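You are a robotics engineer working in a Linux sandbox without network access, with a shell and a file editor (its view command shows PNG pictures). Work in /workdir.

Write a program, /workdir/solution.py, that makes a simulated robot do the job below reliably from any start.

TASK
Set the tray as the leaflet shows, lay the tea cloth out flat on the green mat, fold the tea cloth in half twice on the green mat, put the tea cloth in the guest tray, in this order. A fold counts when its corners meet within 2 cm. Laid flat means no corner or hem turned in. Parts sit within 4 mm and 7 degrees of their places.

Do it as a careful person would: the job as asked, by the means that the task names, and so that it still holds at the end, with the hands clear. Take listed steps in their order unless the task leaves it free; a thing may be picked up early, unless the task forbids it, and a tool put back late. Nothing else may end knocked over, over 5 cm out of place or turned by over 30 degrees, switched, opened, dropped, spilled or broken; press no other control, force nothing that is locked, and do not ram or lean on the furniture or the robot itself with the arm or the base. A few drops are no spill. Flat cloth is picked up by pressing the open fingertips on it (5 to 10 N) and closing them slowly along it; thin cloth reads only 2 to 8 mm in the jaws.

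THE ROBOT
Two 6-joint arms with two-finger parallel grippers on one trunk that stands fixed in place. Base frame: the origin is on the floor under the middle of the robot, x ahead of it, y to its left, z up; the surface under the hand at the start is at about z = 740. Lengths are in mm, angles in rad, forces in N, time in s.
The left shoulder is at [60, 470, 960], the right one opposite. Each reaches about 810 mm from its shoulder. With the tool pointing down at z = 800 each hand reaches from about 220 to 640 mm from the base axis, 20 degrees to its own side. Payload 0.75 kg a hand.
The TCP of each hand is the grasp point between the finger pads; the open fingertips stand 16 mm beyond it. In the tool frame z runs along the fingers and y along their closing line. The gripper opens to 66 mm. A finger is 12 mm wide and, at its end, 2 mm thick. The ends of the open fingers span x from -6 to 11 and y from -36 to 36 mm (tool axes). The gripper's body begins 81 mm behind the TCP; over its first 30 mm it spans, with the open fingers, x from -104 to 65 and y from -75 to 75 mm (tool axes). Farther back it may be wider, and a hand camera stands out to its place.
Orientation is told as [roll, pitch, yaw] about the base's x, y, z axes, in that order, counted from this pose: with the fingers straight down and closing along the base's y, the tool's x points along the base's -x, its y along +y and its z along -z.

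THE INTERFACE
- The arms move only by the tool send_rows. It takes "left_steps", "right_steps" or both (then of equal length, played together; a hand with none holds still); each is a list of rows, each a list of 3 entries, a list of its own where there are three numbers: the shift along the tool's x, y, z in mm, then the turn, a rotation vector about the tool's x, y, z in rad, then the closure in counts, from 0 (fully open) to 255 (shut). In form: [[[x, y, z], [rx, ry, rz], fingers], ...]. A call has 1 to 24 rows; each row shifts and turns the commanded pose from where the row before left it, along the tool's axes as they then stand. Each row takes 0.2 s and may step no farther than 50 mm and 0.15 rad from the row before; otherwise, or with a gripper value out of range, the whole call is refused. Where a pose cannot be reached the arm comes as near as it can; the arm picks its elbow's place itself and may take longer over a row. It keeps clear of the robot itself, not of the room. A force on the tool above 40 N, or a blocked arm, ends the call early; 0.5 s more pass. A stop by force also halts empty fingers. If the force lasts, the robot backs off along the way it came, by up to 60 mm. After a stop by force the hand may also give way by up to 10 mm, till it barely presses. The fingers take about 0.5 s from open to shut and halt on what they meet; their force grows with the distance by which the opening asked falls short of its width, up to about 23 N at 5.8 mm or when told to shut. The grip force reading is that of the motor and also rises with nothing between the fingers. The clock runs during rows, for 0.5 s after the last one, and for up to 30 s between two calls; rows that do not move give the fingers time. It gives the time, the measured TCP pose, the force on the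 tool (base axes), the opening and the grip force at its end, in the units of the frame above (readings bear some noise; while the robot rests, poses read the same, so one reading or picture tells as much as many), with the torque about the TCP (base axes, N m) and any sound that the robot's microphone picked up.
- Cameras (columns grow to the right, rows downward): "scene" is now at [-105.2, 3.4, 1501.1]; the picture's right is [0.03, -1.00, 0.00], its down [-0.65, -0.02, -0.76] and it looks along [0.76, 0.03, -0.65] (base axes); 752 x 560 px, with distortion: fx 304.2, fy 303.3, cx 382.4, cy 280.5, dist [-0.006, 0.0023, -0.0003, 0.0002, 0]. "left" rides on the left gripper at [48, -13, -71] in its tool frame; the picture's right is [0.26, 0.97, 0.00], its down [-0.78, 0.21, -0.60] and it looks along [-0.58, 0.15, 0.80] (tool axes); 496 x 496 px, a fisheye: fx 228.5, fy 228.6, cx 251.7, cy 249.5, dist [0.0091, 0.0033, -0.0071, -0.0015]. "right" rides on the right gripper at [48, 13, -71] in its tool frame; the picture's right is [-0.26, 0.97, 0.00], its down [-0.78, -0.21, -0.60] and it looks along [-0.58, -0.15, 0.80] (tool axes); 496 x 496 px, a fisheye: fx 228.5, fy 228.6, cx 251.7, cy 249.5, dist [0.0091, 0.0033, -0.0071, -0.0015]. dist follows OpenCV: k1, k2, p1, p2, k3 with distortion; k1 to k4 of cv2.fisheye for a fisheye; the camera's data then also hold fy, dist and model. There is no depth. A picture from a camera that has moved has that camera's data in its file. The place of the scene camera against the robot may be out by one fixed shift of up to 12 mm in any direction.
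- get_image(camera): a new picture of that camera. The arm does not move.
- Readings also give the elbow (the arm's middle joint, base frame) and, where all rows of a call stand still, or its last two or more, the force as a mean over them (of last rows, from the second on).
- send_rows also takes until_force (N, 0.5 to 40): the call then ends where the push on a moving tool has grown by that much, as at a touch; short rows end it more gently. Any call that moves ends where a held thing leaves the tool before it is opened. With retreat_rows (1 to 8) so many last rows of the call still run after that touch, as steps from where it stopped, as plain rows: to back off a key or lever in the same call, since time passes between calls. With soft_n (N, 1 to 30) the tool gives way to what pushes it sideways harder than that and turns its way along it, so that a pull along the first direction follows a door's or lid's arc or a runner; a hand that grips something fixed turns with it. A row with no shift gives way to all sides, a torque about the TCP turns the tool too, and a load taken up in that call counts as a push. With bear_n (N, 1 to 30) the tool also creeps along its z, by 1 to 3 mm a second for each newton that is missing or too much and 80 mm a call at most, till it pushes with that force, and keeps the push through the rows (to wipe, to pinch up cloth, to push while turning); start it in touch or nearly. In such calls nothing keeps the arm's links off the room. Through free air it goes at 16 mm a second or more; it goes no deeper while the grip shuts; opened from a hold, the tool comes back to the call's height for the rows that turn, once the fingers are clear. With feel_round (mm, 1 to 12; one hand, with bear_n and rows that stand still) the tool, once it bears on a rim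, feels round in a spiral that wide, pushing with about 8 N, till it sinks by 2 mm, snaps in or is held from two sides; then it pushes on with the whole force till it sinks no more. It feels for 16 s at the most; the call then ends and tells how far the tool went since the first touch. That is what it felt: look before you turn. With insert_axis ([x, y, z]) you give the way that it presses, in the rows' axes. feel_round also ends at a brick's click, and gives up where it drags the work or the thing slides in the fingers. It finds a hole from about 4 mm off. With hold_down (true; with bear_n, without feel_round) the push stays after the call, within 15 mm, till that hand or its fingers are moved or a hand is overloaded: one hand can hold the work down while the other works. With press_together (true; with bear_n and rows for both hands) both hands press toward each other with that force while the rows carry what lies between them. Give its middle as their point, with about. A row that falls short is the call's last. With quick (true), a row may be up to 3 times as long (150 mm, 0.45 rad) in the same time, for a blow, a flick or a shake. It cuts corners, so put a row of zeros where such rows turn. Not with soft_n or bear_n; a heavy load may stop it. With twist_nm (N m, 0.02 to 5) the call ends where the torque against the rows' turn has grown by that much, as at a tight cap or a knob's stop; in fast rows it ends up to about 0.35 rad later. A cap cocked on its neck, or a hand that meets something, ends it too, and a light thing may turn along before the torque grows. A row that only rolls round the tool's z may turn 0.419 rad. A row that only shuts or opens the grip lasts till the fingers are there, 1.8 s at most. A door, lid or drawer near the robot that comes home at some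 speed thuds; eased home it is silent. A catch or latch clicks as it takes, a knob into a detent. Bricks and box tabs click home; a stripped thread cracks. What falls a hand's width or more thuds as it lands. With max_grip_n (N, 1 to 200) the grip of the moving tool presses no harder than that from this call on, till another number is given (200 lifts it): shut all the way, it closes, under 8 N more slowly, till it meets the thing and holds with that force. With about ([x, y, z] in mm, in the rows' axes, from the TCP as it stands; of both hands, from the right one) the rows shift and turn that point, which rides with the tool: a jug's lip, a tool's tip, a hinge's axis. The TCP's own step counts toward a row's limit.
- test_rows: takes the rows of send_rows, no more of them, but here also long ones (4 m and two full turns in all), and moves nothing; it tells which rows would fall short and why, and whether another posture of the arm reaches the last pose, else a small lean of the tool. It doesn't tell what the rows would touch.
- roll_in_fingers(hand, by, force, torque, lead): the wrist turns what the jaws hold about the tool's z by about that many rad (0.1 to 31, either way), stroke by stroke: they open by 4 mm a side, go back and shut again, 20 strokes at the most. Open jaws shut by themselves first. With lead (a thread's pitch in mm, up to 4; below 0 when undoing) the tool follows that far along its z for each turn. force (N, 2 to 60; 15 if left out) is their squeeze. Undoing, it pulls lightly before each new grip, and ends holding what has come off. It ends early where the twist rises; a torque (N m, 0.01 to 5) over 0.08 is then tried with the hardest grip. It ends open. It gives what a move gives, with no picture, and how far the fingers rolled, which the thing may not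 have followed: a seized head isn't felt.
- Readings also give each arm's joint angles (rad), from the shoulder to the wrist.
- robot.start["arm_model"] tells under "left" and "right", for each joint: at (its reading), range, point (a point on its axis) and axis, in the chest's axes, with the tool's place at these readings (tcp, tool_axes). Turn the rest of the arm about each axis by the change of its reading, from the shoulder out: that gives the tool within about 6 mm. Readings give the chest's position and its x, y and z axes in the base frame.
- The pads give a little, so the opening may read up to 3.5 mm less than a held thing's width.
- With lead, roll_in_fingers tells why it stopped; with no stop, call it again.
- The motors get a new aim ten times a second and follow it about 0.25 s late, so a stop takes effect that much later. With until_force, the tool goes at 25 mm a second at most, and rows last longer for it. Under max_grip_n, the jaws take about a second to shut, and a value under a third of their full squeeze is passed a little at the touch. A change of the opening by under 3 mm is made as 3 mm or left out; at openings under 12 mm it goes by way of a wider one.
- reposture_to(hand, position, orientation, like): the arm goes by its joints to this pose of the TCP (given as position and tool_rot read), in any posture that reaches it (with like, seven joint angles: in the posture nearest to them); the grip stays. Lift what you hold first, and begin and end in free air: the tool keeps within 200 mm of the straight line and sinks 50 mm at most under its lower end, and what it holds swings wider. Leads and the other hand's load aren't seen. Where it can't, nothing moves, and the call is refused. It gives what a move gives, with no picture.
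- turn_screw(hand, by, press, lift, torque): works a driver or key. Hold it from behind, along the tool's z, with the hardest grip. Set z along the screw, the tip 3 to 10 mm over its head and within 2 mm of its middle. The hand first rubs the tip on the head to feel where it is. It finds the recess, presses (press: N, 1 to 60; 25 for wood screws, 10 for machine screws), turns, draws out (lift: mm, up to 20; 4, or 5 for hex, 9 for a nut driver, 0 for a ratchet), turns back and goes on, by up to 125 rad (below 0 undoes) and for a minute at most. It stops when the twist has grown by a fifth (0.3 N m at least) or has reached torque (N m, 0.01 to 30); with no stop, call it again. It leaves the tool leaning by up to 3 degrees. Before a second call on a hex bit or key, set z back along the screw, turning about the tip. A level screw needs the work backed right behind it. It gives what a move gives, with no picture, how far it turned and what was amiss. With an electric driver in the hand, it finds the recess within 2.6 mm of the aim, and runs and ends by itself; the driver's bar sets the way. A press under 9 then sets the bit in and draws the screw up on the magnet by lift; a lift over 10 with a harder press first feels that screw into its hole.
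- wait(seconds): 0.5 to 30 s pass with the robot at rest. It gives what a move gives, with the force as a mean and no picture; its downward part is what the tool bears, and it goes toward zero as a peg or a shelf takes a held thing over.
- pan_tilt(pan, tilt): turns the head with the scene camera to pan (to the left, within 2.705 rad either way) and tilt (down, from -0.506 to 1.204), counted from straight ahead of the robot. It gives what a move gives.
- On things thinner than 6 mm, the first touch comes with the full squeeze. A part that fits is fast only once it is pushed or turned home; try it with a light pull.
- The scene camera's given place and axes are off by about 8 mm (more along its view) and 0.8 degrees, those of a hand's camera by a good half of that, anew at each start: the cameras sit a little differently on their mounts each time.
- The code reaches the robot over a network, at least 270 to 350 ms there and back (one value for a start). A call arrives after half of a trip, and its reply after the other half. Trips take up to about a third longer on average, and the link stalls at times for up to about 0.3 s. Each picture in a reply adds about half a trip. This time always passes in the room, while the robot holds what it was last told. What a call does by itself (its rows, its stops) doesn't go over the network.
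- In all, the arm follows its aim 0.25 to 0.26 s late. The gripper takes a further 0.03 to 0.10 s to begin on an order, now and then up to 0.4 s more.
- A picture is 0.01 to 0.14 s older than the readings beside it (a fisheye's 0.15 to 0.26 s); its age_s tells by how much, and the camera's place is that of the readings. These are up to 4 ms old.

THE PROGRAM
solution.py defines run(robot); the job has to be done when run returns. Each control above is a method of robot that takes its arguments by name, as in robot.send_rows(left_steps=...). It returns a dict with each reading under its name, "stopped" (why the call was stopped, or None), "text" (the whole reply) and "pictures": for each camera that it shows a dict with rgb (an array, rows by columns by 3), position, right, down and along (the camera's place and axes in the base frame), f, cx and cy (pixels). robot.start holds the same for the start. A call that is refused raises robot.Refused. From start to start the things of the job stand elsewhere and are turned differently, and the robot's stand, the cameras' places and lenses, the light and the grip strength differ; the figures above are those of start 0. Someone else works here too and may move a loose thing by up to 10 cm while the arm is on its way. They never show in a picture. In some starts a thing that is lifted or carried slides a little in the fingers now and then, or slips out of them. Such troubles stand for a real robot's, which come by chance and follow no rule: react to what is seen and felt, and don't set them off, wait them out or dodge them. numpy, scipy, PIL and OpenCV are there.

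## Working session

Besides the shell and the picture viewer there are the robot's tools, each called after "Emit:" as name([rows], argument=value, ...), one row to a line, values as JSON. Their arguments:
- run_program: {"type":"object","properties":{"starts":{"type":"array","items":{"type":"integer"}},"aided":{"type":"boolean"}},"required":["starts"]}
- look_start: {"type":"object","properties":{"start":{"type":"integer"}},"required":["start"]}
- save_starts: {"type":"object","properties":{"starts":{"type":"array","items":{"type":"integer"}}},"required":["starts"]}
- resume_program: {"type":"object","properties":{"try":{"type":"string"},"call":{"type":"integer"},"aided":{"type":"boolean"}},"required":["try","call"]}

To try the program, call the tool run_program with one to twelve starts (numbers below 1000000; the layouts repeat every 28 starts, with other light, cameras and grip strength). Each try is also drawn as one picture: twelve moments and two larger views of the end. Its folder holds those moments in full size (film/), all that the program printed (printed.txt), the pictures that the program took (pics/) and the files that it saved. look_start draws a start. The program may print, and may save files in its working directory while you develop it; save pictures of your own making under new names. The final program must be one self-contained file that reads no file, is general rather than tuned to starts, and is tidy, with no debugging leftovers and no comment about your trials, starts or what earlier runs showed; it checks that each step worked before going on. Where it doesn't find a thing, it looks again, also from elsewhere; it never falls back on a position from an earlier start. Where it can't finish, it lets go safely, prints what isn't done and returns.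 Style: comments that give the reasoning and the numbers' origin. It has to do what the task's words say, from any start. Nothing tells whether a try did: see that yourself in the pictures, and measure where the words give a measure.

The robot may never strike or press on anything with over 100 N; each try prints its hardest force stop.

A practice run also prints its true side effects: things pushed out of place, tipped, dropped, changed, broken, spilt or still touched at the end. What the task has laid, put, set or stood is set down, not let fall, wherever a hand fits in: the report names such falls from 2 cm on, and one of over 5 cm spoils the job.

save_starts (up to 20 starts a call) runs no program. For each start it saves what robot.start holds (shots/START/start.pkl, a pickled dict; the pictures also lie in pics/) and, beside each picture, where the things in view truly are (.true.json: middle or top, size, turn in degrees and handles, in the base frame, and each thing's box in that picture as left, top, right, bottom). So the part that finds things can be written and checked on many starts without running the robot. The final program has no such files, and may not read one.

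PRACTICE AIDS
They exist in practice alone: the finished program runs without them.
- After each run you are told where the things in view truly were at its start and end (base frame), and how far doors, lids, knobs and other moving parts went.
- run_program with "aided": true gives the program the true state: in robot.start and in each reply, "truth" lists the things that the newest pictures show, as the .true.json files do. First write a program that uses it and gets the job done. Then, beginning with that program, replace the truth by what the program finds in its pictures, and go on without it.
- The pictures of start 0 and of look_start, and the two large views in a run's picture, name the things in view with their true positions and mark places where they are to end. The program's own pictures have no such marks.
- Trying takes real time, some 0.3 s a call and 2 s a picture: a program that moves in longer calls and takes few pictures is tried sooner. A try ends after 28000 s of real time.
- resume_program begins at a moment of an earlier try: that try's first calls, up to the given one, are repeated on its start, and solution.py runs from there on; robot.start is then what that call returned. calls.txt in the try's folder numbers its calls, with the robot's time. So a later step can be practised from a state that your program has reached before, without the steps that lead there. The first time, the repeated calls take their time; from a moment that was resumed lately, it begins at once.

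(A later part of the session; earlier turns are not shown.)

```bash
cd /workdir; cat src/84_folding.py src/86_cloth.py src/90_run.py; cat dev.py b.sh
```

```text
# ----------------------------------------------------------------- folding
# The place of a strip (the cloth folded once) has its x from the crease to the hems.

HALF = CLOTH / 2
LOWEST_LEAN = 0.73      # leaning further, a gripper's body would meet the table
FOLD_GRIP = 49.0        # the cloth buckles in steps of a sixth of 100 mm; this takes three of them
FOLD_INSET = 17.0       # from an edge to the middle of the 12 mm wide fingertips
TAB = 16.0              # what such a pinch leaves between the fingertips and the crease
STRIP_X = 475.0         # as far as the right hand reaches with the strip's far end
FOOT_X = 450.0          # as near as the strip's far end may come while the wrists stay off the trunk
CREASE_TILT = {"left": 0.2, "right": 0.55}      # keeps the grippers apart along the crease
# How the hanging halves come down: the fingertips' way ahead of the crease's place, their way
# aside and their height, the crease's twist, and the lean of the left and the right hand.
# The hems touch down first, and the rest follows a taut hanging curve.
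LAY = np.array([[175, -15, 175, 0, 1.0, 0.35], [175, -15, 152, 0, 1.0, 0.35], [146, -15, 137, 0, 1.0, 0.35],
                [116, -15, 123, 0, 1.0, 0.35], [88, -15, 106, 0, 0.92, 0.3], [62, -12, 87, 0, 0.82, 0.2],
                [46, -6, 70, 0, 0.75, 0.1], [34, 0, 50, 0, 0.7, 0.0]])
# The left hand raises the crease's near end: its shift in the strip's axes, its lean and its turn.
RAISE = (((5, 6, 30), 0.85, 0.1), ((36, 25, 92), 1.0, 0.2))
DRAWN_IN = np.array([-20.0, -3.0])      # how the hems' corners follow that
SPIKE_GRIP = (19.0, 20.0)               # they are gripped so far up the end's edge, and so deep
HEMS_INSET = 59.0                       # from the strip's middle to the right hand's fingertips
# Radii on which the fingertips swing round the second crease: half a side less the grip's depth,
# and a little less on the way, where the cloth bends over its own weight.
PAGE = np.array([118, 116, 113, 111, 112, 115, 117])
SLANT = 0.05  #dev
SIDEWAYS = True  #dev


def on_crease(lean, over):
    """The left hand's axes at a strip's crease, in the strip's axes, with the cloth turned over by that angle."""
    return about_y(-lean) @ tool_axes(np.pi / 2 + over)


def on_hems(lean, over):
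    """The same for the right hand at the strip's end."""
    lean = np.pi / 2 - (np.pi / 2 - lean) * np.cos(over)    # it stays above the cloth, whichever face is up
    return turn([-over, 0, 0]) @ tool_axes(SLANT + np.pi, lean, SLANT + np.pi / 2)


class Folding(Spreading):
    bias = dict.fromkeys(HANDS, 0.0)    # how far beyond the middle the fold line is pinched

    def note(self, tag):  #dev
        pass  #dev
  #dev
    # ---- the first fold
    # Carried corner to corner, so stiff a cloth buckles into a Z. So the hands pinch the fold line
    # itself and lift it: both halves then hang side by side, equally long, and are laid down together.

    def fold_line(self, tips):
        """The pinches at the middles of the two side hems, whose ends are tips[hand], near one first."""
        poses = {}
        for hand, (near, far) in tips.items():
            inward = left_of(unit(far - near)) * -SIDE[hand]
            poses[hand] = self.touching(hand, (near + far) / 2 + FOLD_INSET * inward, bearing(inward), FOLD_GRIP)
        if not all(poses.values()):
            raise Trouble("there is no room to pinch the fold line")
        return poses

    def see_tips(self, view, ends, within):
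        """Those corners anew, from a hand's own camera: the outline's ends along their hem."""
        tips = []
        for end, other in zip(ends, ends[::-1]):
            shape = Shape.seen(view, end, 130.0, scale=0.5, least_area=800)
            corner = shape and shape.nearest(end, within)
            if not corner:
                raise Trouble("a corner of the tea cloth is not where it was")
            way = unit(end - other)
            tips.append(corner.point + way * ((shape.outmost(way, corner.point, 9) - corner.point) @ way))
        return np.array(tips)

    def pinch_fold_line(self, shape):
        """Pinch the middles of both side hems. Returns the poses."""
        arms = self.arms
        tips = np.array([corner.tip for corner in shape.square()])
        tips = {"left": tips[[3, 2]], "right": tips[[0, 1]]}
        self.come_over({hand: arms.swung(hand, point + 120 * UP, axes)
                        for hand, (point, axes) in self.fold_line(tips).items()}, FULL_OPEN)
        arms.grip(HANDS, [FULL_OPEN])
        views = {hand: arms.look(hand) for hand in HANDS}
        tips = {hand: self.see_tips(views[hand], ends, 25) for hand, ends in tips.items()}
        poses = self.fold_line({hand: ends + self.bias[hand] * unit(ends[1] - ends[0]) for hand, ends in tips.items()})
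        for hand, (point, axes) in poses.items():      # the hem is seldom quite straight
            near = Shape.seen(views[hand], point, 130.0, scale=0.5, least_area=800)
            if near:
                poses[hand] = at(near.inside(point[:2], heading(yaw_of(axes)), FOLD_INSET), point[2]), axes
        # A pinch that has taken one step of the cloth too many reads over 8 mm.
        if not self.pinch(poses, FOLD_GRIP, 48.0, within=1.8) and max(arms.opening.values()) < 5:
            # If the crease has formed a step beside the middle, one half looks some 25 mm the longer.
            arms.grip(HANDS, [0])
            drawn = {hand: self.see_tips(arms.look(hand), ends + 0.1 * (ends[::-1] - ends), 35) for hand, ends in tips.items()}
            longer = {hand: np.diff(norm(ends - arms.pose(hand)[0][:2]))[0] for hand, ends in drawn.items()}
            print(longer)  #dev
            if max(map(abs, longer.values())) < 15:
                return poses
            self.bias = {hand: 3.0 * np.sign(longer[hand]) * (abs(longer[hand]) >= 15) for hand in HANDS}
        self.bear_down(poses, PINCH_FORCE - 1)
        arms.glide(HANDS, np.linspace(14, FULL_OPEN, 9))
        raise Trouble("the fold line could not be pinched evenly")

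    def hanging(self, place, span, stations):
        """The hands' paths with the fold line; the stations are like those of LAY."""
        paths = {hand: [] for hand in HANDS}
        for ahead, aside, height, twist, *leans in stations:
            middle = np.r_[world(place, [TAB - HALF / 2 + ahead, aside]), place[2] + twist]
            for hand, lean, over in zip(HANDS, leans, (0.0, np.pi)):
                tilt = CREASE_TILT[hand] * min(leans[0] / 0.7, 1)
                axes = about_z(middle[2]) @ turn([tilt, 0, 0]) @ on_crease(lean, over)
                point = at(world(middle, [0, -SIDE[hand] * span / 2]), TABLE + height)
                paths[hand].append(self.arms.swung(hand, point, axes))
        return paths

    def first_fold(self, shape):
        """Fold the flat cloth into a strip that points at the robot. The left hand keeps hold of the
        crease's near end. Returns the strip's place."""
        arms, place = self.arms, self.strip_place()
        *middle, angle, span = Pair(arms, self.room, self.pinch_fold_line(shape)).start
        # Straight up first, so that both halves are drawn in alike.
        lifted = np.r_[local(place, middle) + [HALF / 2 - TAB, 0], 165, wrap(angle + np.pi / 2 - place[2]), 0, 0]
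        arms.move(self.hanging(place, span, [lifted]), 14)
        self.note("lifted")  #dev
        # The hands lean early and turn late: so they pass each other.
        shares = (np.arange(1, 7)[:, None] / 6) ** np.array([1, 1, 1, 1.5, 0.35, 0.45])
        arms.move(self.hanging(place, span, lifted + shares * (LAY[0] - lifted)), STEADY)
        arms.grip(HANDS, [0] * 3)       # the swinging dies away
        arms.move(self.hanging(place, span, LAY[1:]), 10)
        if not all(map(arms.holds, HANDS)):
            raise Trouble("the fold line has slipped from a hand")
        # By now the halves cling to each other, and the far hand is at the end of its reach.
        arms.grip(["right"], [32.0])
        arms.shift(["right"], lambda axes: (16 * UP, [0, -25, 50], [0, -130, 110]), 14)
        arms.park(["right"])
        point = at(world(place, [TAB - HALF / 2 + 16, -span / 2]), TABLE + 18)
        arms.move({"left": self.leaning("left", point, lambda lean: about_z(place[2]) @ on_crease(lean, 0.0), LOWEST_LEAN)}, 10)
        self.note("laid")  #dev
        return place

    def strip_place(self):
        """Where the strip is laid: with its hems toward the tray, and room for the left hand beside the basket."""
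        low, high = self.free_width()
        return np.array([min(STRIP_X, self.mat[0] + 40), max(np.clip(high - 160, -130, -100), min(low + 82, -60)), -np.pi / 2])

    def leaning(self, hand, point, axes_at, lean):
        """The pose at point with as much of that lean as there is room for."""
        for lean in np.arange(lean, -0.01, -0.08):
            pose = self.arms.unwound(hand, point, axes_at(lean), -SIDE[hand])
            if self.fits(hand, pose, 14.0):
                return pose
        raise Trouble("the %s hand can't reach where the cloth has to go" % hand)

    # ---- the second fold
    # Two layers that hang free splay apart, and a pinch from above often misses the lower one. So the
    # hands take the strip's near end by its faces and turn it over like a page, while the far end
    # stays on the mat.

    def take_corners(self, place):
        """The left hand raises the crease's end over the strip. The end's edge then stands as a straight
        spike on the hems' corners, and the right hand shuts sideways on both of them."""
        arms, axes = self.arms, about_z(place[2])
        point = arms.pose("left")[0]
        arms.move({"left": [self.leaning("left", point + axes @ way, lambda lean: axes @ on_crease(lean, over), lean)
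                            for way, lean, over in RAISE]}, SLOW)
        self.note("raised")  #dev
        tip, along = world(place, np.array([HALF / 2, -HALF]) + DRAWN_IN), axes[:, 1]
        held = tool_axes(place[2] + np.pi / 2 + 0.25, 0.7)      # turned so that its body clears the tray
        for deeper in (0.0, 7.0, 14.0):
            tip = self.see_spike(place, tip[:2], held)
            edge = unit(arms.pose("left")[0] - FOLD_INSET * along - tip)
            grip = tip + SPIKE_GRIP[0] * edge + (SPIKE_GRIP[1] + deeper) * along
            path = [arms.swung("right", grip - back * along + rise * UP, held)
                    for back, rise in ((42 + deeper, 14), (36 + deeper, 2), (0, 0))]
            if not all(pose and self.room.clearance(pose, FULL_OPEN, ["deck", "tray"]) > 2 for pose in path):
                raise Trouble("there is no room to grip the hems' corners")
            arms.move({"right": path}, SLOW, FULL_OPEN)
            self.note("under")  #dev
            arms.glide(["right"], np.linspace(FULL_OPEN, 14, 6)[1:])
            arms.grip(["right"], [0, 0])
            self.note("shut")  #dev
            if arms.opening["right"] > 2.05:        # one layer alone reads under 2 mm
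                return
            arms.glide(["right"], np.linspace(14, FULL_OPEN, 6))
            arms.move({"right": path[1::-1]}, SLOW)
        raise Trouble("the hems' corners could not be gripped together")

    def see_spike(self, place, near, axes):
        """The spike's tip. It may hang clear of the mat, so the lines of sight from two places are crossed."""
        arms, sights = self.arms, []
        for aside in (70, 15):
            hover = at(near, TABLE + 60) + about_z(place[2]) @ [aside, -15, 0]
            self.come_over({"right": arms.swung("right", hover, axes)}, FULL_OPEN)
            arms.grip(["right"], [FULL_OPEN])
            view = arms.look("right")
            shape = Shape.seen(view, near, 160.0, TABLE + 3, 0.5, 500)
            if shape is None:
                raise Trouble("the hems' corners are not to be seen")
            spot = at(shape.outmost(heading(place[2] - 1.0), near, 50), shape.z)
            sights.append((spot, (view.position - spot) / (view.position - spot)[2]))
        (first, first_way), (spot, way) = sights
        rise = (first - spot) @ (way - first_way) / norm(way - first_way) ** 2
        return spot + np.clip(rise, 1, 30) * way

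    def page(self, foot, span, stations, slack):
        """The hands' paths with the strip's end. foot is the place of the other end. A station is the
        fingertips' distance from that, their height, and the angle by which the end has turned over.
        The crease's side hangs slacker than the hems'; the left hand goes so much farther out."""
        paths, axes = {hand: [] for hand in HANDS}, about_z(foot[2])
        for distance, height, angle in stations:
            left, right = at(world(foot, [[HEMS_INSET - span, -distance], [HEMS_INSET, -distance]]), TABLE + height)
            left += slack * axes @ [0, -np.cos(angle), np.sin(angle)]
            # The left wrist's range ends short of the half turn.
            paths["left"].append(self.leaning("left", left, lambda lean: axes @ on_crease(lean, min(angle, 2.65)),
                                              LOWEST_LEAN + 0.35 * np.sin(angle)))
            paths["right"].append(self.leaning("right", right, lambda lean: axes @ on_hems(lean, angle), LOWEST_LEAN))
        return paths

    def second_fold(self, place):
        arms = self.arms
        self.take_corners(place)
        # Lifting draws the far end in to where the hands reach it, and clear of the tray.
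        span = norm(arms.pose("left")[0] - arms.pose("right")[0]) - 2
        foot = np.r_[world(place, [0, HALF]), place[2]]
        goal = np.array([max(FOOT_X, self.mat[0] - MAT_SIZE[0] / 2 + HALF + 15), place[1] + 18, place[2]])
        up = self.page(foot, span, [(270, 80, 0.5)], 0.0), self.page(goal, span, [(175, 110, 0.9), (170, 145, 1.3)], 18.0)
        arms.move({hand: up[0][hand] + up[1][hand] for hand in HANDS}, SLOW)
        foot = self.see_foot(goal)
        angles = np.array([0.0, 0.22, 0.44, 0.6, 0.78, 0.89, 1.0]) * np.pi / 2
        stations = np.c_[HALF - 5 - PAGE * np.sin(angles), 10 + (PAGE - 10) * np.cos(angles), np.pi / 2 + angles]
        arms.move(self.page(foot, span, stations, 10.0), SLOW)
        self.note("down")  #dev
        if not all(map(arms.holds, HANDS)):
            raise Trouble("the strip's end has slipped from a hand")
        self.slip_off("left")
        self.note("half")  #dev
        self.slip_off("right", heading(foot[2]))

    def see_foot(self, foot):
        """The place of the strip's far end, which lies about at foot. The grippers hide its
        corners, so the place is fitted to what shows of its two sides and its end."""
        self.arms.grip(HANDS, [0])
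        shape = Shape.seen(self.arms.look("scene"), foot[:2], 340.0, least_area=3000)
        if shape is None:
            raise Trouble("the strip's far end is not to be seen")
        normals = left_of(unit(np.roll(shape.outline, 3, 0) - np.roll(shape.outline, -3, 0)))
        beside = shape.view.colours(at(shape.outline + 6 * normals, TABLE))
        free = (is_mat(beside) | is_table(beside)) & (beside[:, 1] > 60)
        points, normals = shape.outline[free], normals[free]
        fit, spread = foot.copy(), np.array([30, 30, 0.03])
        for gate in (80, 40, 15, 6, 4, 4):
            outward = heading(fit[2] + np.array([0, 0.5, 1]) * np.pi)
            edge = (normals @ outward.T).argmax(1)
            misses = ((points - fit[:2]) * outward[edge]).sum(1) - np.array([HALF / 2, 0, HALF / 2])[edge]
            flat = local(fit, points)[:, 1] > -max(gate, 60)    # beyond 60 mm the strip leaves the mat
            weights = (((normals * outward[edge]).sum(1) > 0.85) & flat & (abs(misses) < gate)) / 3.0 ** 2
            levers = np.c_[outward[edge], (left_of(points - fit[:2]) * outward[edge]).sum(1)] * spread
            fit += spread * np.linalg.solve(levers.T * weights @ levers + np.eye(3),
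                                            levers.T * weights @ misses - (fit - foot) / spread)
        return fit


# ------------------------------------------------- the cloth from start to end
# A packet's place has its x from the second crease to the open edges.

PACKET_TOP = 4.0                    # four layers under a fingertip
EDGE_GRIP, EDGE_DEPTH = 40.0, 26.0  # the opening astride an edge, and how far in the inner finger stands
EDGE_ASIDE = 50.0                   # toward the hems, whose corners would part first
# Over the rim and down: the fingertips' x in the compartment, their height and their lean.
STOW = ((95, 48, -0.2), (0, 42, -0.2), (-54, 20, -0.2))


class Cloth(Folding):

    def packet(self, shape, yaw):
        """The place, near that yaw, of a cloth that lies neatly folded twice; else None."""
        self.measured = shape.size, shape.area / HALF ** 2  #dev
        if (abs(shape.size - 157) < 22).all() and shape.area > 0.85 * HALF ** 2:
            return np.r_[shape.place[:2], yaw + wrap(shape.place[2] - yaw, np.pi / 2)]
        return None

    def compartment(self):
        """The packet's place in the tray."""
        return np.r_[world(self.tray, COMPARTMENT), self.tray[2] + np.pi / 2]

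    def in_tray(self, shape):
        outline = shape.view.on_plane(shape.view.project(at(shape.outline, shape.z)), TRAY_FLOOR + 8)
        return (abs(local(self.compartment(), outline)) < COMPARTMENT_SIZE / 2 + 4).all()

    def slide_packet(self, place, goal):
        """Press the open fingertips on its middle and take it along: the layers cling to each other."""
        shares = np.linspace(0, 1, 7)[:, None]
        places = place + np.minimum(shares * [2, 2, 1], 1) * (goal - place)
        for hand, twist in product(HANDS[::-1], np.array([0, -0.5, 0.5, 1]) * np.pi):
            path = [self.touching(hand, step[:2], step[2] + twist, FULL_OPEN) for step in places]
            if all(path) and np.ptp([self.arms.joints(hand, pose)[5] for pose in path]) < 2.5:
                break
        else:
            raise Trouble("there is no room to move the folded cloth")
        start = path[0][0] + PACKET_TOP * UP, path[0][1]
        self.come_over({hand: (start[0] + 35 * UP, start[1])}, FULL_OPEN)
        height = PACKET_TOP + self.bear_down({hand: start}, PINCH_FORCE)[hand]
        self.arms.move({hand: [(point + height * UP, axes) for point, axes in path]}, SLOW, free=False)
        self.back_off([hand])

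    def pinch_crease(self, place):
        """Pinch the middle of the second crease, which wraps all layers. The inner finger stays and pins
        them; the outer one is rolled down to the mat and sweeps the edge up. Returns the pose."""
        arms, inward = self.arms, heading(place[2])

        def astride(edge):
            pose = self.touching("right", edge + (EDGE_DEPTH - EDGE_GRIP / 2) * inward, place[2] - np.pi / 2, EDGE_GRIP)
            if pose is None:
                raise Trouble("there is no room to pinch the folded cloth")
            return pose

        def rolled(opening, height):
            roll = turn(at(-left_of(inward), 0.0) * PACKET_TOP / max(opening, 20.0))
            return {"right": (point + at((EDGE_GRIP - opening) / 2 * inward, height), roll @ axes)}

        point, axes = astride(world(place, [-HALF / 2, EDGE_ASIDE]))
        near = self.close_up({"right": (point + PACKET_TOP * UP, axes)}, 70.0, 200.0)["right"]
        if near is None:
            raise Trouble("the folded cloth is not where it was")
        point, axes = astride(near.inside(world(place, [-HALF / 2, EDGE_ASIDE]), inward, 0.0))
        self.come_over(rolled(EDGE_GRIP, 30.0), EDGE_GRIP)
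        height = self.bear_down(rolled(EDGE_GRIP, 1.0), PINCH_FORCE + 2)["right"]
        arms.move(rolled(14.0, 1.0 + height), 2.8, (EDGE_GRIP, 14.0), free=False)
        arms.grip(["right"], [0, 0])
        point = rolled(14.0, 20.0)["right"][0]
        arms.move({"right": (point, axes)}, SLOW)
        self.note("tab")  #dev
        if arms.opening["right"] < 2.0:
            raise Trouble("the folded cloth could not be pinched")
        return point, axes

    def into_tray(self, place):
        """Draw the packet over the rim with its crease ahead. Lifted clear, it would fall open."""
        arms, box = self.arms, self.compartment()
        start, axes = self.pinch_crease(place)
        axes = about_z(wrap(box[2] - place[2])) @ axes
        first = local(box, start)[0]
        arms.move({"right": [arms.swung("right", at(world(box, [x, EDGE_ASIDE]), TABLE + height),
                                        turn(at(-lean * left_of(heading(box[2])), 0.0)) @ axes)
                             for x, height, lean in ((first - 20, 35, -0.1), *STOW)]}, 10)
        self.note("stowed")  #dev
        self.let_go(["right"])

    def fold_and_stow(self):
        """Each round takes the next step and looks at what came of it. A fold that has gone awry is
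        opened again by laying the cloth out anew."""
        yaw = None      # of the packet, once there is one
        for _ in range(30):
            try:
                if yaw is None:
                    self.second_fold(self.first_fold(self.spread()))
                    yaw = 0.0
                shape = self.survey()
                if self.room.beside("tray", shape.outline).min() > 0:
                    self.follow_tray(shape.view)
                place, box = self.packet(shape, yaw), self.compartment()
                if place is None:
                    yaw = None
                    raise Trouble("the tea cloth is not folded neatly")
                if self.in_tray(shape):
                    return
                along, across = local(box, place[:2])
                if along < HALF / 2:
                    self.slide_packet(place, box - np.r_[8 * heading(box[2]), 0])
                elif abs(across) > 15 or abs(box[2] - place[2]) > 0.15:
                    # As it turns, its corners reach out by 110 mm and must pass the rim.
                    self.slide_packet(place, np.r_[world(box, [max(along, TRAY_SIZE[1] / 2 + 125), 0]), box[2]])
                    yaw = box[2]
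                else:
                    self.into_tray(place)
            except Trouble as trouble:
                self.recover(trouble)
        raise Trouble("the tea cloth is not folded and in the tray")


# ----------------------------------------------------------------- the job

def run(robot):
    arms = Arms(robot)
    to_do = ["setting the tray", "laying out, folding and stowing the tea cloth"]
    try:
        calibrate(arms)
        setting = Setting(arms, Room())
        setting.set_tray()
        del to_do[0]
        Cloth(setting).fold_and_stow()
        del to_do[0]
        to_do += ["the %s no longer shows in its place" % part.name for part in setting.strayed()]
    except (Trouble, OutOfTime, robot.Refused) as trouble:
        print("giving up:", trouble)
        # Each step sets down what it holds before it gives up.
        with suppress(Trouble):
            arms.grip(HANDS, [FULL_OPEN])
            arms.park()
    print("not done: " + "; ".join(to_do) if to_do else "done")
import sys,glob,pickle,numpy as np
def build(mods=None):
    fs=sorted(glob.glob('/workdir/src/*.py'))
    return ''.join(open(f).read() for f in fs if mods is None or int(f.split('/')[-1][:2])<=mods)
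def ns(mods=None):
    import types
    m=types.ModuleType('sol'); sys.modules['sol']=m; exec(compile(build(mods),'sol','exec'),m.__dict__); return m
#!/bin/bash
# b.sh eNN 'PARAMS' snaps...
e=$1; p=$2; shift 2; cat exp/common2.py exp/$e.py > /tmp/e.py; ./go.sh /tmp/e.py "$p" "$@" 2>&1 | tail -3; python3 -m pyflakes solution.py 2>/dev/null | grep -i undefined
```

```bash
cd /workdir; sed -n 255,275p src/80_cloth.py; sed -n 1,50p src/82_spreading.py; cat src/70_seeing_cloth.py; cat src/50_room.py
```

```text
            path = pose and [self.touching(hand, xy, outward + twist, 0.0, tilt) for xy in points]
            if path and all(path):
                yield path

    def stroke(self, lines):
        """Press shut fingertips on the cloth and slide them through lines[hand]: the cloth clings
        to them more than to the mat. Returns whether there was room for that."""
        choices = product(*(self.stroking(hand, points) for hand, points in lines.items()))
        paths = next((dict(zip(lines, paths)) for paths in choices
                      if len(paths) == 1 or min(map(hands_apart, zip(*paths))) > 8), None)
        if paths is None:
            return False
        starts = {hand: path[0] for hand, path in paths.items()}
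        self.come_over({hand: (point + 35 * UP, axes) for hand, (point, axes) in starts.items()}, 0.0)
        heights = self.bear_down(starts, PINCH_FORCE)
        self.arms.move({hand: [(point + (heights[hand] - 1) * UP, axes) for point, axes in path]
                        for hand, path in paths.items()}, SLOW, free=False)
        self.back_off(paths)
        return True


class Spreading(ClothHands):
    """Gets the cloth out of its basket and flat on the mat. Each round looks at how it lies
    and does the one thing that helps most."""
    nudged = False

    def spread(self):
        """Returns the flat cloth's outline."""
        tried, held, strokes, lack, hangs = [], [], 0, np.inf, 0
        while self.arms.reply["time"] < PATIENCE:
            shape = self.survey()
            corners = shape.square()
            on_basket = (self.room.beside("basket", shape.outline) < 8).mean()
            try:
                if on_basket < 0.3 and self.make_room(shape):
                    continue
                # It folds true along its stripes and askew across them, so they are to run from hand to hand.
                stripes = shape.stripes()
                along = stripes if abs(stripes[0]) > 0.85 and 0 < hangs < 6 else None
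                if corners and along is None:
                    before, lack = lack, self.lack_of(shape, corners)
                    # Strokes take out ripples. The longer they fail to help, the more of a ripple may
                    # stay; but never a corner that is turned in.
                    strokes += 1 if lack < 0.8 * before else 2
                    enough = min(1 + 0.06 * max(strokes - 1, 0) + 0.2 * max(hangs - 3, 0), 2.6)
                    if lack < enough and max(corner.blunt for corner in corners) < 12:
                        return shape
                    if strokes < 10 and self.smooth(shape, corners):
                        continue
                    if lack < 1.6:
                        return shape
                strokes, lack = 0, np.inf
                pair = None if on_basket > 0.3 else self.best_pair(shape, tried, held, along, on_basket > 0.03)
                hangs += bool(pair or along is not None)
                if pair:
                    held = self.hang_and_lay(*pair)
                elif on_basket > 0.85:
                    self.out_of_basket(shape, tried)
                else:
                    self.draw_out(shape, tried, on_basket > 0.03)
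            except Trouble as trouble:
                self.recover(trouble)
        raise OutOfTime("the tea cloth would not lie flat")

    def recover(self, trouble):
        """After a slip or a stop: set down what is still held, and free the hands."""
        print("trying again:", trouble)
        poses = {hand: self.arms.pose(hand) for hand in HANDS if self.arms.holds(hand)}
        if len(poses) == 2 or any(point[2] > TABLE + 60 for point, _ in poses.values()):


# -------------------------------------------------------- seeing the cloth

CLOTH = 300.0                       # the side of the square tea cloth
STRIPES = np.array([1, 3, 5]) / 6   # where its white stripes meet two of its hems


def cloth_mask(plan):
    """The blue parts and the stripes and sheen between them."""
    blue = opened(is_blue(plan.image), 3)
    beside = cv2.distanceTransform(np.uint8(~blue), cv2.DIST_L2, 3) < 7 / plan.scale
    return opened(closed(closed(blue, int(11 / plan.scale) | 1) | (beside & is_pale(plan.image, -0.17)), int(9 / plan.scale) | 1), 3)


class Corner:
    """A tip of an outline: where it is, its angle, and which way the cloth lies from it."""

    def __init__(self, outline, index):
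        self.index, self.point = index, outline[index]
        arms = [outline[(index + s * np.arange(4, 17)) % len(outline)] for s in (-1, 1)]
        self.back, self.ahead = (unit(arm[-5:].mean(0) - arm[:5].mean(0)) for arm in arms)
        self.angle = (bearing(self.back) - bearing(self.ahead)) % (2 * np.pi)
        self.inward = heading(bearing(self.ahead) + self.angle / 2)
        # Blur rounds a tip off, and a turned-in tip is missing altogether: the gap between
        # the outline and the point where its two edges would meet tells which.
        a, b = (arm.mean(0) for arm in arms)
        along = np.linalg.lstsq(np.stack([self.back, -self.ahead], 1), b - a, rcond=None)[0][0]
        self.tip = a + along * self.back
        self.blunt = norm(outline - self.tip).min()
        if self.blunt > 6:
            self.tip = self.point


class Shape:
    """The cloth's outline on a level plane, counter-clockwise in steps of 2 mm."""
    STEP = 2.0

    def __init__(self, view, outline, z):
        self.view, self.z = view, z
        if cv2.contourArea(np.float32(outline), oriented=True) < 0:
            outline = outline[::-1]
        outline = sum(np.roll(outline, k, 0) for k in range(-2, 3)) / 5
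        ring = np.concatenate([outline, outline[:1]])
        run = np.r_[0, np.cumsum(norm(np.diff(ring, axis=0)))]
        self.outline = np.stack([np.interp(np.arange(0, run[-1], self.STEP), run, c) for c in ring.T], 1)
        self.area = area(self.outline)
        self.place, self.size = box_of(self.outline)
        back, ahead = (np.roll(self.outline, k, 0) - self.outline for k in (11, -11))
        angle = (bearing(back) - bearing(ahead)) % (2 * np.pi)
        sharpest = angle <= np.min([np.roll(angle, k) for k in range(-10, 11)], 0)
        self.corners = [Corner(self.outline, i) for i in np.flatnonzero(sharpest & (angle < 2.45))]
        for corner in self.corners:
            self._judge(corner)

    @classmethod
    def seen(cls, view, centre, size, z=TABLE + 2, scale=1.0, least_area=6000):
        plan = Plan(view, centre, size, z, scale)
        found = plan.blobs(cloth_mask(plan), least_area)
        return cls(view, found[0], z) if found else None

    def depth(self, points):
        """How far inside the outline points lie; negative outside."""
        ring = np.float32(self.outline)
        points = np.asarray(points, float)
        found = [cv2.pointPolygonTest(ring, tuple(p), True) for p in points.reshape(-1, 2)]
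        return np.reshape(found, points.shape[:-1])

    def edge(self, first, second):
        """The outline from one corner on to another."""
        count = (second.index - first.index) % len(self.outline)
        return np.roll(self.outline, -first.index, 0)[:count + 1]

    def _stripes(self, corner, way):
        """How far from a corner white stripes meet the outline, going on (1) or back (-1)."""
        steps = np.arange(9, 50)
        rim = self.outline[(corner.index + way * steps) % len(self.outline)]
        along = unit(np.roll(self.outline, -4, 0) - np.roll(self.outline, 4, 0))
        inward = left_of(along[(corner.index + way * steps) % len(self.outline)])
        red = np.mean([self.view.colours(at(rim + depth * inward, self.z))[:, 0] for depth in (10, 13, 16)], 0)
        # A stripe gives back about three times the red of the blue ground; sheen up to 1.5 times.
        peaks = (red > 1.6 * np.percentile(red, 40)) & (red >= np.roll(red, 1)) & (red >= np.roll(red, -1))
        return norm(rim[peaks] - corner.tip)

    def _judge(self, corner):
        """At a real corner a stripe meets one of the two hems a sixth of the side away, and none
        meets the other. striped says which (1 ahead, -1 back); it is 0 at the end of a fold."""
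        corner.striped = 0
        if 0.9 < corner.angle < 2.0:
            ahead, back = self._stripes(corner, 1), self._stripes(corner, -1)
            for way, these, others in ((1, ahead, back), (-1, back, ahead)):
                if len(these) and (abs(these - STRIPES[0] * CLOTH) < 13).all() and not (others < 75).any():
                    corner.striped = way

    def stripes(self):
        """The way that the stripes run: across the prevailing change of red."""
        plan = Plan(self.view, self.place[:2], 420.0, self.z, 2.0)
        inside = cv2.fillPoly(np.zeros(plan.image.shape[:2], np.uint8),
                              [np.int32((self.outline - plan.origin)[:, ::-1] / plan.scale)], 1)
        along_x, along_y = np.gradient(np.log(plan.image[..., 0] + 5))
        changes = (along_x + 1j * along_y)[cv2.erode(inside, np.ones((13, 13))) > 0]
        return left_of(heading(np.angle((changes ** 2).sum()) / 2))

    def hem(self, first, second):
        """Whether the outline from one corner to the next could be one whole hem."""
        length = self.STEP * (len(self.edge(first, second)) - 1)
        return 0.8 * CLOTH < length < 1.1 * CLOTH and norm(first.tip - second.tip) > 0.85 * length

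    def nearest(self, point, within=np.inf):
        """The corner nearest to a point; None if there is none so near."""
        near = [corner for corner in self.corners if norm(corner.tip - point) < within]
        return min(near, key=lambda corner: norm(corner.tip - point), default=None)

    def outmost(self, way, point, within):
        """The outline's farthest point along `way` among those near point."""
        near = self.outline[norm(self.outline - point) < within]
        if not len(near):
            raise Trouble("the tea cloth is not where it should be")
        return near[np.argmax(near @ way)]

    def inside(self, point, way, depth):
        """The spot on the line through point along `way` where it has entered the cloth by depth."""
        line = point + np.arange(-40.0, 60.0)[:, None] * way
        return line[np.argmax(self.depth(line) > 0)] + depth * way

    def chords(self, across):
        """Cuts through the outline along `across`, clear of its two sides: their ends, (n, 2, 2)."""
        s, t = self.outline @ across, self.outline @ left_of(across)
        stations = np.linspace(t.min() + 30, t.max() - 30, 12)
        ends = np.array([[s[near].min(), s[near].max()] for near in abs(t - stations[:, None]) < self.STEP])
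        return ends[..., None] * across + stations[:, None, None] * left_of(across)

    def square(self):
        """The four corners, counter-clockwise from the near right, if the cloth lies open with
        no more than ripples in it; else None."""
        corners = [self.nearest(point, 60) for point in rectangle(self.place, self.size)]
        if all(corners) and self.area > 0.75 * CLOTH ** 2 and all(
                first.angle < 2.2 and self.hem(first, second) for first, second in zip(corners, corners[1:] + corners)):
            return corners
        return None


def square_place(tips):
    """The place (x, y, yaw) of the square that fits four tips best."""
    centre, model = tips.mean(0), rectangle(np.zeros(3), (1, 1))
    return np.r_[centre, np.arctan2((left_of(model) * (tips - centre)).sum(), (model * (tips - centre)).sum())]


# --------------------------------------------------------------- obstacles

BASKET_SIZE = np.array([184.0, 204.0])
BASKET_ROUNDING = 25.0
BASKET_TOP = TABLE + 30.0
BASKET_FLOOR = TABLE + 5.0
LEAFLET_TOP = TABLE + 270.0
SPARE = {"basket": 6.0}     # known from the scene camera alone, and light enough to be swept away


# The gripper as boxes in its tool frame, from its silhouettes: the fingers' rails, the block
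# on its stalk, the camera, the motor with the wrist.
HAND_BOXES = np.array([[[-38, -77, -112], [30, 77, -64]], [[-116, -30, -138], [-30, 30, -94]],
                       [[28, -28, -112], [66, 28, -55]], [[-42, -42, -235], [46, 42, -110]]]) - TIP
HAND_BODY = np.concatenate([np.stack(np.meshgrid(*(np.linspace(a, b, 2 + int((b - a) / 24)) for a, b in box.T)), -1)
                           .reshape(-1, 3) for box in HAND_BOXES])
FOREARM_RADIUS = 60.0       # as near as the robot lets the other hand come


def hand_points(opening):
    """Points all over a hand in its tool axes, counted from the fingertips' middle. A finger
    widens from 12 x 2 mm at its end to about 44 x 42 mm at the body."""
    fingers = [[x - TIP[0], s * (opening / 2 + y), -back] for back in (0, 8, 16, 26, 38, 52, 68, 84)
               for x in (max(-1.5 - 0.38 * back, -22), 3.5, min(8.5 + 0.2 * back, 22))
               for y in (0, 2 + back / 2) for s in (-1, 1)]
    return np.concatenate([HAND_BODY, fingers])


def hands_apart(poses):
    """The gap that the grippers leave at these poses, left one first, to each other and to the forearms."""
    if norm(poses[0][0] - poses[1][0]) > 450:
        return 100.0
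    gaps = []
    for hand, (other, other_axes), (position, axes) in zip(HANDS, poses, poses[::-1]):
        points = position + hand_points(50.0) @ axes.T
        within = ((points - other) @ other_axes)[:, None]
        beyond = np.maximum(HAND_BOXES[:, 0] - within, within - HAND_BOXES[:, 1])
        gaps.append((norm(np.maximum(beyond, 0)) + np.minimum(beyond.max(-1), 0)).min())
        q = inverse(hand, other - other_axes @ TIP, other_axes)
        if q is not None:
            elbow, wrist = forward(hand, q)[2:]
            shares = np.clip((points - wrist) @ (elbow - wrist) / FOREARM ** 2, 0.1, 1)
            gaps.append(norm(points - wrist - shares[:, None] * (elbow - wrist)).min() - FOREARM_RADIUS)
    return min(*gaps, 100.0)


def beyond_box(points, size, rounding):
    """How far points lie outside a rectangle with rounded corners whose middle is the origin."""
    beyond = abs(points) - size / 2 + rounding
    return norm(np.maximum(beyond, 0)) + np.minimum(beyond.max(-1), 0) - rounding


class Room:
    """What stands on the table, each thing as an upright box with rounded corners."""

    def __init__(self):
        self.things = {}
        self.put("deck", (-130, 0, 0), (600, 1600), 845.0)     # the robot's own, as the hand cameras show it

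    def put(self, name, place, size, top, rounding=0.0):
        self.things[name] = np.array(place, float), np.array(size), top, rounding

    def beside(self, name, points):
        """How far points lie outside a thing, seen from above."""
        if name not in self.things:
            return np.full(np.shape(points)[:-1], np.inf)
        place, size, _, rounding = self.things[name]
        return beyond_box(local(place, points), size, rounding)

    def distance(self, points, skip=()):
        """The least gap between any of the points and any thing."""
        return min((np.maximum(self.beside(name, points) - SPARE.get(name, 0), points[..., 2] - thing[2]).min()
                    for name, thing in self.things.items() if name not in skip), default=np.inf)

    def clearance(self, pose, opening, skip=()):
        """The gap that a hand leaves to the things, and its body to the table."""
        points = pose[0] + hand_points(opening) @ pose[1].T
        return min(self.distance(points, skip), points[:len(HAND_BODY), 2].min() - TABLE)

    def lift(self, points, skip=()):
        """How far points have to rise to pass 10 mm over all that lies within 12 mm of them."""
        return max(np.where(self.beside(name, points) < 12 + SPARE.get(name, 0), thing[2] + 10 - points[:, 2], 0).max()
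                   for name, thing in self.things.items() if name not in skip)

    def find_basket(self, scene, tray):
        """Where a box of its size takes in most bamboo and least table. Cloth counts for nothing:
        it may hide the rim, and what it leaves in doubt stays as it was last seen."""
        plan = Plan(scene, (480, 150), (560, 1000), BASKET_TOP - 6, 2.0)    # its near wall shows as well
        elsewhere = (abs(local(tray, plan.grid)) < TRAY_SIZE / 2 + 30).all(-1) | (self.beside("leaflet", plan.grid) < 0)
        for table in plan.blobs(opened(is_table(plan.image), 5), 20000)[:1]:
            # The floor has bamboo's colour, too.
            elsewhere |= (plan.grid[..., 1] > table[:, 1].max()) | (plan.grid[..., 0] < table[:, 0].min())
        bamboo = opened(is_bamboo(plan.image) & ~elsewhere, 2)
        votes = np.float32(bamboo) - (is_table(plan.image) | is_mat(plan.image) | elsewhere)
        patch = plan.scale * np.moveaxis(np.mgrid[-68:69, -68:69], 0, -1)
        fits = []
        for yaw in np.arange(0, np.pi, np.pi / 90):
            box = beyond_box(local(np.r_[0, 0, yaw], patch), BASKET_SIZE, BASKET_ROUNDING) < 0
            scores = cv2.filter2D(votes, -1, np.float32(box), borderType=cv2.BORDER_CONSTANT)
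            if "basket" in self.things:
                last = self.things["basket"][0]
                scores -= np.minimum(8 * norm(plan.grid - last[:2]) + 600 * abs(wrap(yaw - last[2], np.pi)), 300)
            fits.append((scores.max(), np.r_[plan.grid.reshape(-1, 2)[scores.argmax()], yaw]))
        score, place = max(fits, key=lambda fit: fit[0])
        if score > 300:
            self.put("basket", place, BASKET_SIZE, BASKET_TOP, BASKET_ROUNDING)

    def find_leaflet(self, scene, mat):
        """The leaflet leans back from its foot, which is the near border of the big pale patch."""
        plan = Plan(scene, mat[:2] + [290, 0], (320, 900), TABLE, 2.0)
        for outline in plan.blobs(opened(is_pale(plan.image), 3), 15000)[:1]:
            ys = np.unique(outline[:, 1])
            xs = np.array([outline[outline[:, 1] == y, 0].min() for y in ys])
            half = len(ys) // 2
            slope = np.median((xs[half:2 * half] - xs[:half]) / (ys[half:2 * half] - ys[:half]))
            foot = np.median(xs - slope * ys)
            ends = np.percentile(ys[abs(xs - slope * ys - foot) < 12], [0, 100])
            place = np.array([foot + slope * ends.mean(), ends.mean(), -np.arctan(slope)])
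            self.put("leaflet", np.r_[world(place, [90, 0]), place[2]], (180, np.ptp(ends) + 10), LEAFLET_TOP)
```

```bash
cd /workdir; cat runs/112_start135/out.txt | head -60; cat t63.py; cat exp/e64.py; cat tools.py | head -60
```

```text
[29] layout 23 t 39.50
[31] survey {'drip bowl': ([8.0, -3.0, 0.0], 0), 'tea mug': ([10.0, -1.0, 0.0], 0), 'tea infuser': ([11.0, 0.0, 0.0], 0), 'mug lid': ([6.0, -3.0, 0.0], 0)}
[31] SNAP
[31] > relay t 46 left drip bowl
[31] > take t 46 left drip bowl
[34] measure drip bowl (1.0, 0.02) true [557.   87.7 740. ] tilt 0 guess [ 8.  -2.7  0. ] seen (array([-2.4,  2.5,  0.2]), 0) 50
[43] grip left 54.70 tilt 0.52 in hand [ 8.7 -0.7 13.4] part [557.   86.7 740. ] 0
[43] > carry t 64 left drip bowl
[45] measure drip bowl (6.0, 0.02) true [557.   86.7 740. ] tilt 0 guess [-2.6  2.9  0.2] seen (array([-2.9,  2.9, -0.2]), 1) 48
[47] grip left 54.70 tilt 0.52 in hand [ 8.8 -0.9 14.2] part [557.   86.7 746. ] 1
[49] grip left 54.70 tilt 0.53 in hand [ 8.6  0.2 14.2] part [ 404.  -127.5  757. ] 1
[51] measure drip bowl (6.0, 0.02) true [ 404.  -127.5  757.5] tilt 1 guess [-1.7  2.9  0.5] seen (array([ 0.2,  0.8, -0.8]), 1) 65
[53] release left F [-2.4  5.   3.4] off [ 1.  -3.5  0. ] 0 770.00
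[58] survey {'drip bowl': ([7.0, -0.0, 0.0], 0), 'tea mug': ([10.0, -1.0, 0.0], 0), 'tea infuser': ([11.0, 0.0, 0.0], 0), 'mug lid': ([6.0, -3.0, 0.0], 0)}
[58] SNAP
[58] > seat t 88 drip bowl
[61] > take t 94 right drip bowl
[64] measure drip bowl (1.0, 0.02) true [ 401.  -123.5  740. ] tilt 0 guess [ 7.  -0.5  0. ] seen (array([-0.5, -0.2, -0.5]), 0) 71
[72] grip right 55.00 tilt 0.01 in hand [ 1.  -2.1 13.9] part [ 402.  -124.5  740. ] 0
[72] > carry t 110 right drip bowl
[74] measure drip bowl (6.0, 0.02) true [ 402.  -124.5  740. ] tilt 0 guess [-1.8  1.2 -0.5] seen (array([-0.3,  0.9, -0.6]), 0) 71
[76] grip right 55.00 tilt 0.00 in hand [ 0.9 -2.  14.3] part [ 402.  -124.5  747. ] 0
[78] grip right 55.00 tilt 0.01 in hand [-0.4 -0.3 15.4] part [ 511.3 -453.1  768. ] 1
[80] measure drip bowl (6.0, 0.02) true [ 512.3 -454.1  768.5] tilt 1 guess [-2.   2.3  0.6] seen (array([-0.8,  0.1,  2.4]), 0) 54
[87] release right F [-1.6 -1.3  7.4] off [-1.2 -0.9  0. ] 1 777.00
[91] measure drip bowl (5.0, 0.05) true [ 509.3 -456.1  746. ] tilt 0 guess [1.4 0.8 0. ] seen (array([-0.2, -0.3,  0.1]), 1) 68
[93] survey {'drip bowl': ([-0.0, -0.0, 0.0], 0), 'tea mug': ([11.0, -1.0, 0.0], 0), 'tea infuser': ([11.0, -1.0, 0.0], 0), 'mug lid': ([5.0, -3.0, 0.0], 0)}
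[93] SNAP
[93] > relay t 138 left tea mug
[93] > take t 138 left tea mug
[96] measure tea mug (1.0, 0.02) true [739.5 183.8 740. ] tilt 0 guess [-76.7  28.    0. ] seen None 0
[96] > recover t 145 the tea mug is out of reach
[96] trying again: the tea mug is out of reach
[101] survey {'drip bowl': ([-0.0, -0.0, 0.0], 0), 'tea mug': ([8.0, -1.0, 0.0], 0), 'tea infuser': ([11.0, -1.0, 0.0], 0), 'mug lid': ([5.0, -3.0, 0.0], 0)}
[101] SNAP
[101] > relay t 155 left mug lid
[101] > take t 155 left mug lid
[105] measure mug lid (1.0, 0.02) true [655.1  93.2 740. ] tilt 0 guess [ 4.9 -3.2  0. ] seen (array([-1.1,  0.4, -1.1]), 1) 46
[112] grip left 14.70 tilt 0.77 in hand [13.9 -0.8  8.3] part [656.1  94.2 740. ] 0
[112] > carry t 173 left mug lid
[114] measure mug lid (6.0, 0.02) true [656.1  94.2 740. ] tilt 0 guess [-0.8  1.4 -1. ] seen None 28
[116] grip left 14.70 tilt 0.76 in hand [13.9 -1.3  8.9] part [654.1  96.2 740. ] 1
[118] grip left 14.70 tilt 0.78 in hand [15.7 -0.8  8.1] part [ 403.  -121.5  761. ] 1
[120] measure mug lid (6.0, 0.02) true [ 403.  -121.5  761.5] tilt 1 guess [ 0.4  0.6 -0.5] seen None 19
[122] release left F [ 0.1 -0.4  1.8] off [-1.  -1.5 -1. ] 2 770.00
[127] survey {'drip bowl': ([-0.0, -0.0, 0.0], 0), 'tea mug': ([8.0, -1.0, 0.0], 0), 'tea infuser': ([11.0, 0.0, 0.0], 0), 'mug lid': ([5.0, -0.0, 0.0], 0)}
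[127] SNAP
[127] > relay t 197 left mug lid
[127] > take t 197 left mug lid
[131] measure mug lid (1.0, 0.02) true [ 399.  -121.5  740. ] tilt 0 guess [ 5.  -0.5  0. ] seen (array([-0.8,  1.8, -0.2]), 0) 36
[140] grip left 14.70 tilt 0.56 in hand [10.2 -0.1 11.9] part [ 400.  -121.5  740. ] 0
[140] > carry t 218 left mug lid
[142] measure mug lid (6.0, 0.02) true [ 400.  -121.5  740. ] tilt 0 guess [-1.1  2.1 -0.2] seen None 18
[144] grip left 14.70 tilt 0.55 in hand [10.  -0.1 12.1] part [ 400.  -119.5  742. ] 1
[146] grip left 14.70 tilt 0.56 in hand [10.1  0.8 11.6] part [ 402.  -121.5  753. ] 0
[148] measure mug lid (6.0, 0.02) true [ 402.  -121.5  754. ] tilt 0 guess [-1.1  1.6 -0.4] seen None 22
[150] release left F [-2.6  4.   0.7] off [ 3.  -2.5  3. ] 0 772.00
[155] survey {'drip bowl': ([-0.0, -0.0, 0.0], 0), 'tea mug': ([9.0, -2.0, 0.0], 0), 'tea infuser': ([12.0, -0.0, 0.0], 0), 'mug lid': ([5.0, -0.0, 0.0], 0)}
[155] SNAP
[155] > relay t 238 left mug lid
from tools import *
import sys
ims=[]
for a in sys.argv[1:]:
  run,idx=a.split(':'); V,c,S=views(run+'/'); m=next(w.truth['green mat']['top'][:2] for w in V.values() if 'green mat' in w.truth)
  for i in eval(idx+','):
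    v=V[i]; p=S.Plan(v,c.value['mat'][:2],400,742,1.5); im=up(p.image,.8); n=im.shape[0]-1
    C=np.array(v.truth['tea cloth']['own_corners']); C[:,:2]=S.world(c.value['mat'],C[:,:2]-m)
    for k,q in enumerate(C):
        w=v.on_plane(v.project(q),742); r,cc=(w[:2]-p.origin)/1.5; cv2.circle(im,(int(n-cc),int(n-r)),4,[(255,0,0),(255,255,0),(0,255,255),(255,0,255)][k],1)
    cv2.putText(im,run[-3:]+' %d'%i,(5,15),0,.5,(255,255,0),1); ims.append(im)
sheet(ims,6,'a')

@harness
def run(robot):
    lay=layout(robot); A=Arms(robot); calibrate(A); P('layout',lay,'t',A.reply['time'])
    if lay in FULL:
        K=setting(A); K.set_tray(); A.park(); A.look('scene')
        P('SET',A.reply['time'],{p.name:((tp(A,p.name)[0]-K.seat_of(p)[0]).round(1).tolist(),tp(A,p.name)[1]) for p in PARTS},[p.name for p in K.strayed()]); J=Dev(K)
    else:
        J=job(A); t=A.calibration.value['tray']
        J.room.put('mug',np.r_[world(t,[100,-48]),0],(58,58),851.,28.); J.room.put('bowl',np.r_[world(t,[100,48]),0],(58,58),776.,28.)
    J.fold_and_stow(); P('DONE',gaps(),local(J.tray,J.survey().place)-COMPARTMENT)
import numpy as np, cv2, pickle, glob, json
from PIL import Image
def load(run):
    return pickle.load(open(glob.glob(f'/workdir/runs/{run}log.pkl' if run[-1]=='/' else f'/workdir/runs/{run}*/log.pkl')[0],'rb'))
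def project(c,P):
    P=np.asarray(P,float)-c['position']
    x,y,z=P@c['right'],P@c['down'],P@c['along']; k=c['dist']
    if c['model']=='fisheye':
        r=np.hypot(x,y)+1e-9; t=np.arctan2(r,z); t2=t*t
        s=t*(1+t2*(k[0]+t2*(k[1]+t2*(k[2]+t2*k[3]))))/r; u,v=x*s,y*s
    else:
        a,b=x/z,y/z; r2=a*a+b*b; s=1+r2*(k[0]+r2*(k[1]+r2*k[4]))
        u=a*s+2*k[2]*a*b+k[3]*(r2+2*a*a); v=b*s+k[2]*(r2+2*b*b)+2*k[3]*a*b
    return np.stack([c['cx']+c['f']*u,c['cy']+c['fy']*v],-1)
def plane(c,o,ex,ey,w,h,interp=cv2.INTER_CUBIC):
    i,j=np.meshgrid(np.arange(w)-w/2,np.arange(h)-h/2)
    uv=project(c,np.array(o)+i[...,None]*np.array(ex)+j[...,None]*np.array(ey)).astype(np.float32)
    return cv2.remap(c['rgb'],uv[...,0],uv[...,1],interp)
def lookat(c,P,span=100,n=400):
    d=np.array(P)-c['position']; d/=np.linalg.norm(d); ex=np.cross(d,[0,0,1.]); ex/=np.linalg.norm(ex); ey=np.cross(d,ex)
    return plane(c,P,ex*span/n,ey*span/n,n,n)
def sheet(ims,cols,name):
    h=max(i.shape[0] for i in ims); w=max(i.shape[1] for i in ims); rows=-(-len(ims)//cols)
    W=np.zeros((rows*h,cols*w,3),np.uint8)
    for k,i in enumerate(ims):
        if i.ndim==2: i=np.dstack([i]*3)
        W[k//cols*h:k//cols*h+i.shape[0],k%cols*w:k%cols*w+i.shape[1]]=i
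    Image.fromarray(W).save('/workdir/v/'+name+'.png')
def pics(run,cams=None,first=0,cols=4,name='a',scale=1.0,gamma=1.0):
    L=load(run); ims=[]; idx=[]
    for i,(n,k,r) in enumerate(L):
        if i>=first and n=='get_image' and (cams is None or k['camera'] in cams):
            im=r['pictures'][k['camera']]['rgb']
            if k['camera']=='scene': im=im[32:528,128:624]
            im=(255*(im/255.)**gamma).astype(np.uint8)
            im=cv2.resize(im,None,fx=scale,fy=scale,interpolation=cv2.INTER_AREA); cv2.putText(im,str(i),(5,20),0,.6,(255,255,0),2); ims.append(im); idx.append(i)
    sheet(ims,cols,name); return idx
def views(run,S=None,call=None):
    "calibrated Views of a run: {index:View}, calibration"
    import dev
    S=S or dev.ns(); d=glob.glob(f'/workdir/runs/{run}'+'*'*(run[-1]!='/'))[0]; sn=pickle.load(open(d+'/snap.pkl','rb'))
    v=pickle.loads(sn[call or max(sn)])[1]; c=S.Calibration(v['mat'],v['tray']); c.value=v; out={}; op={'left':66,'right':66}
    for i,(n,k,r) in enumerate(load(run)):
        for h in op: op[h]=r.get(h+'_grip_width',op[h])
        if n=='get_image':
            w=S.View(k['camera'],r['pictures'][k['camera']]); w.opening=op.get(k['camera']); w.truth={t['name']:t for t in r.get('truth') or []}; out[i]=c.place(w)
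    gain=pickle.loads(sn[call or max(sn)])[2].get('gain')
    if gain:
        for w in out.values(): w.image*=gain[w.name]
    else:
        for n in ('scene','left','right'):
            vs=[w for w in out.values() if w.name==n]
            if vs: c.balance(vs)
    return out,c,S
def up(im,g=.8): return (255*(np.clip(im,0,255)/255.)**g).astype(np.uint8)[::-1,::-1].copy()
def plans(run,size=160,scale=.4,cols=4,z=742,first=0,marks=True,cams=('left','right')):
    V,c,S=views(run); L=load(run); ims=[]; C=None
    for i,v in V.items():
        t=v.truth
        if 'green mat' in t: m=t['green mat']['top'][:2]
```

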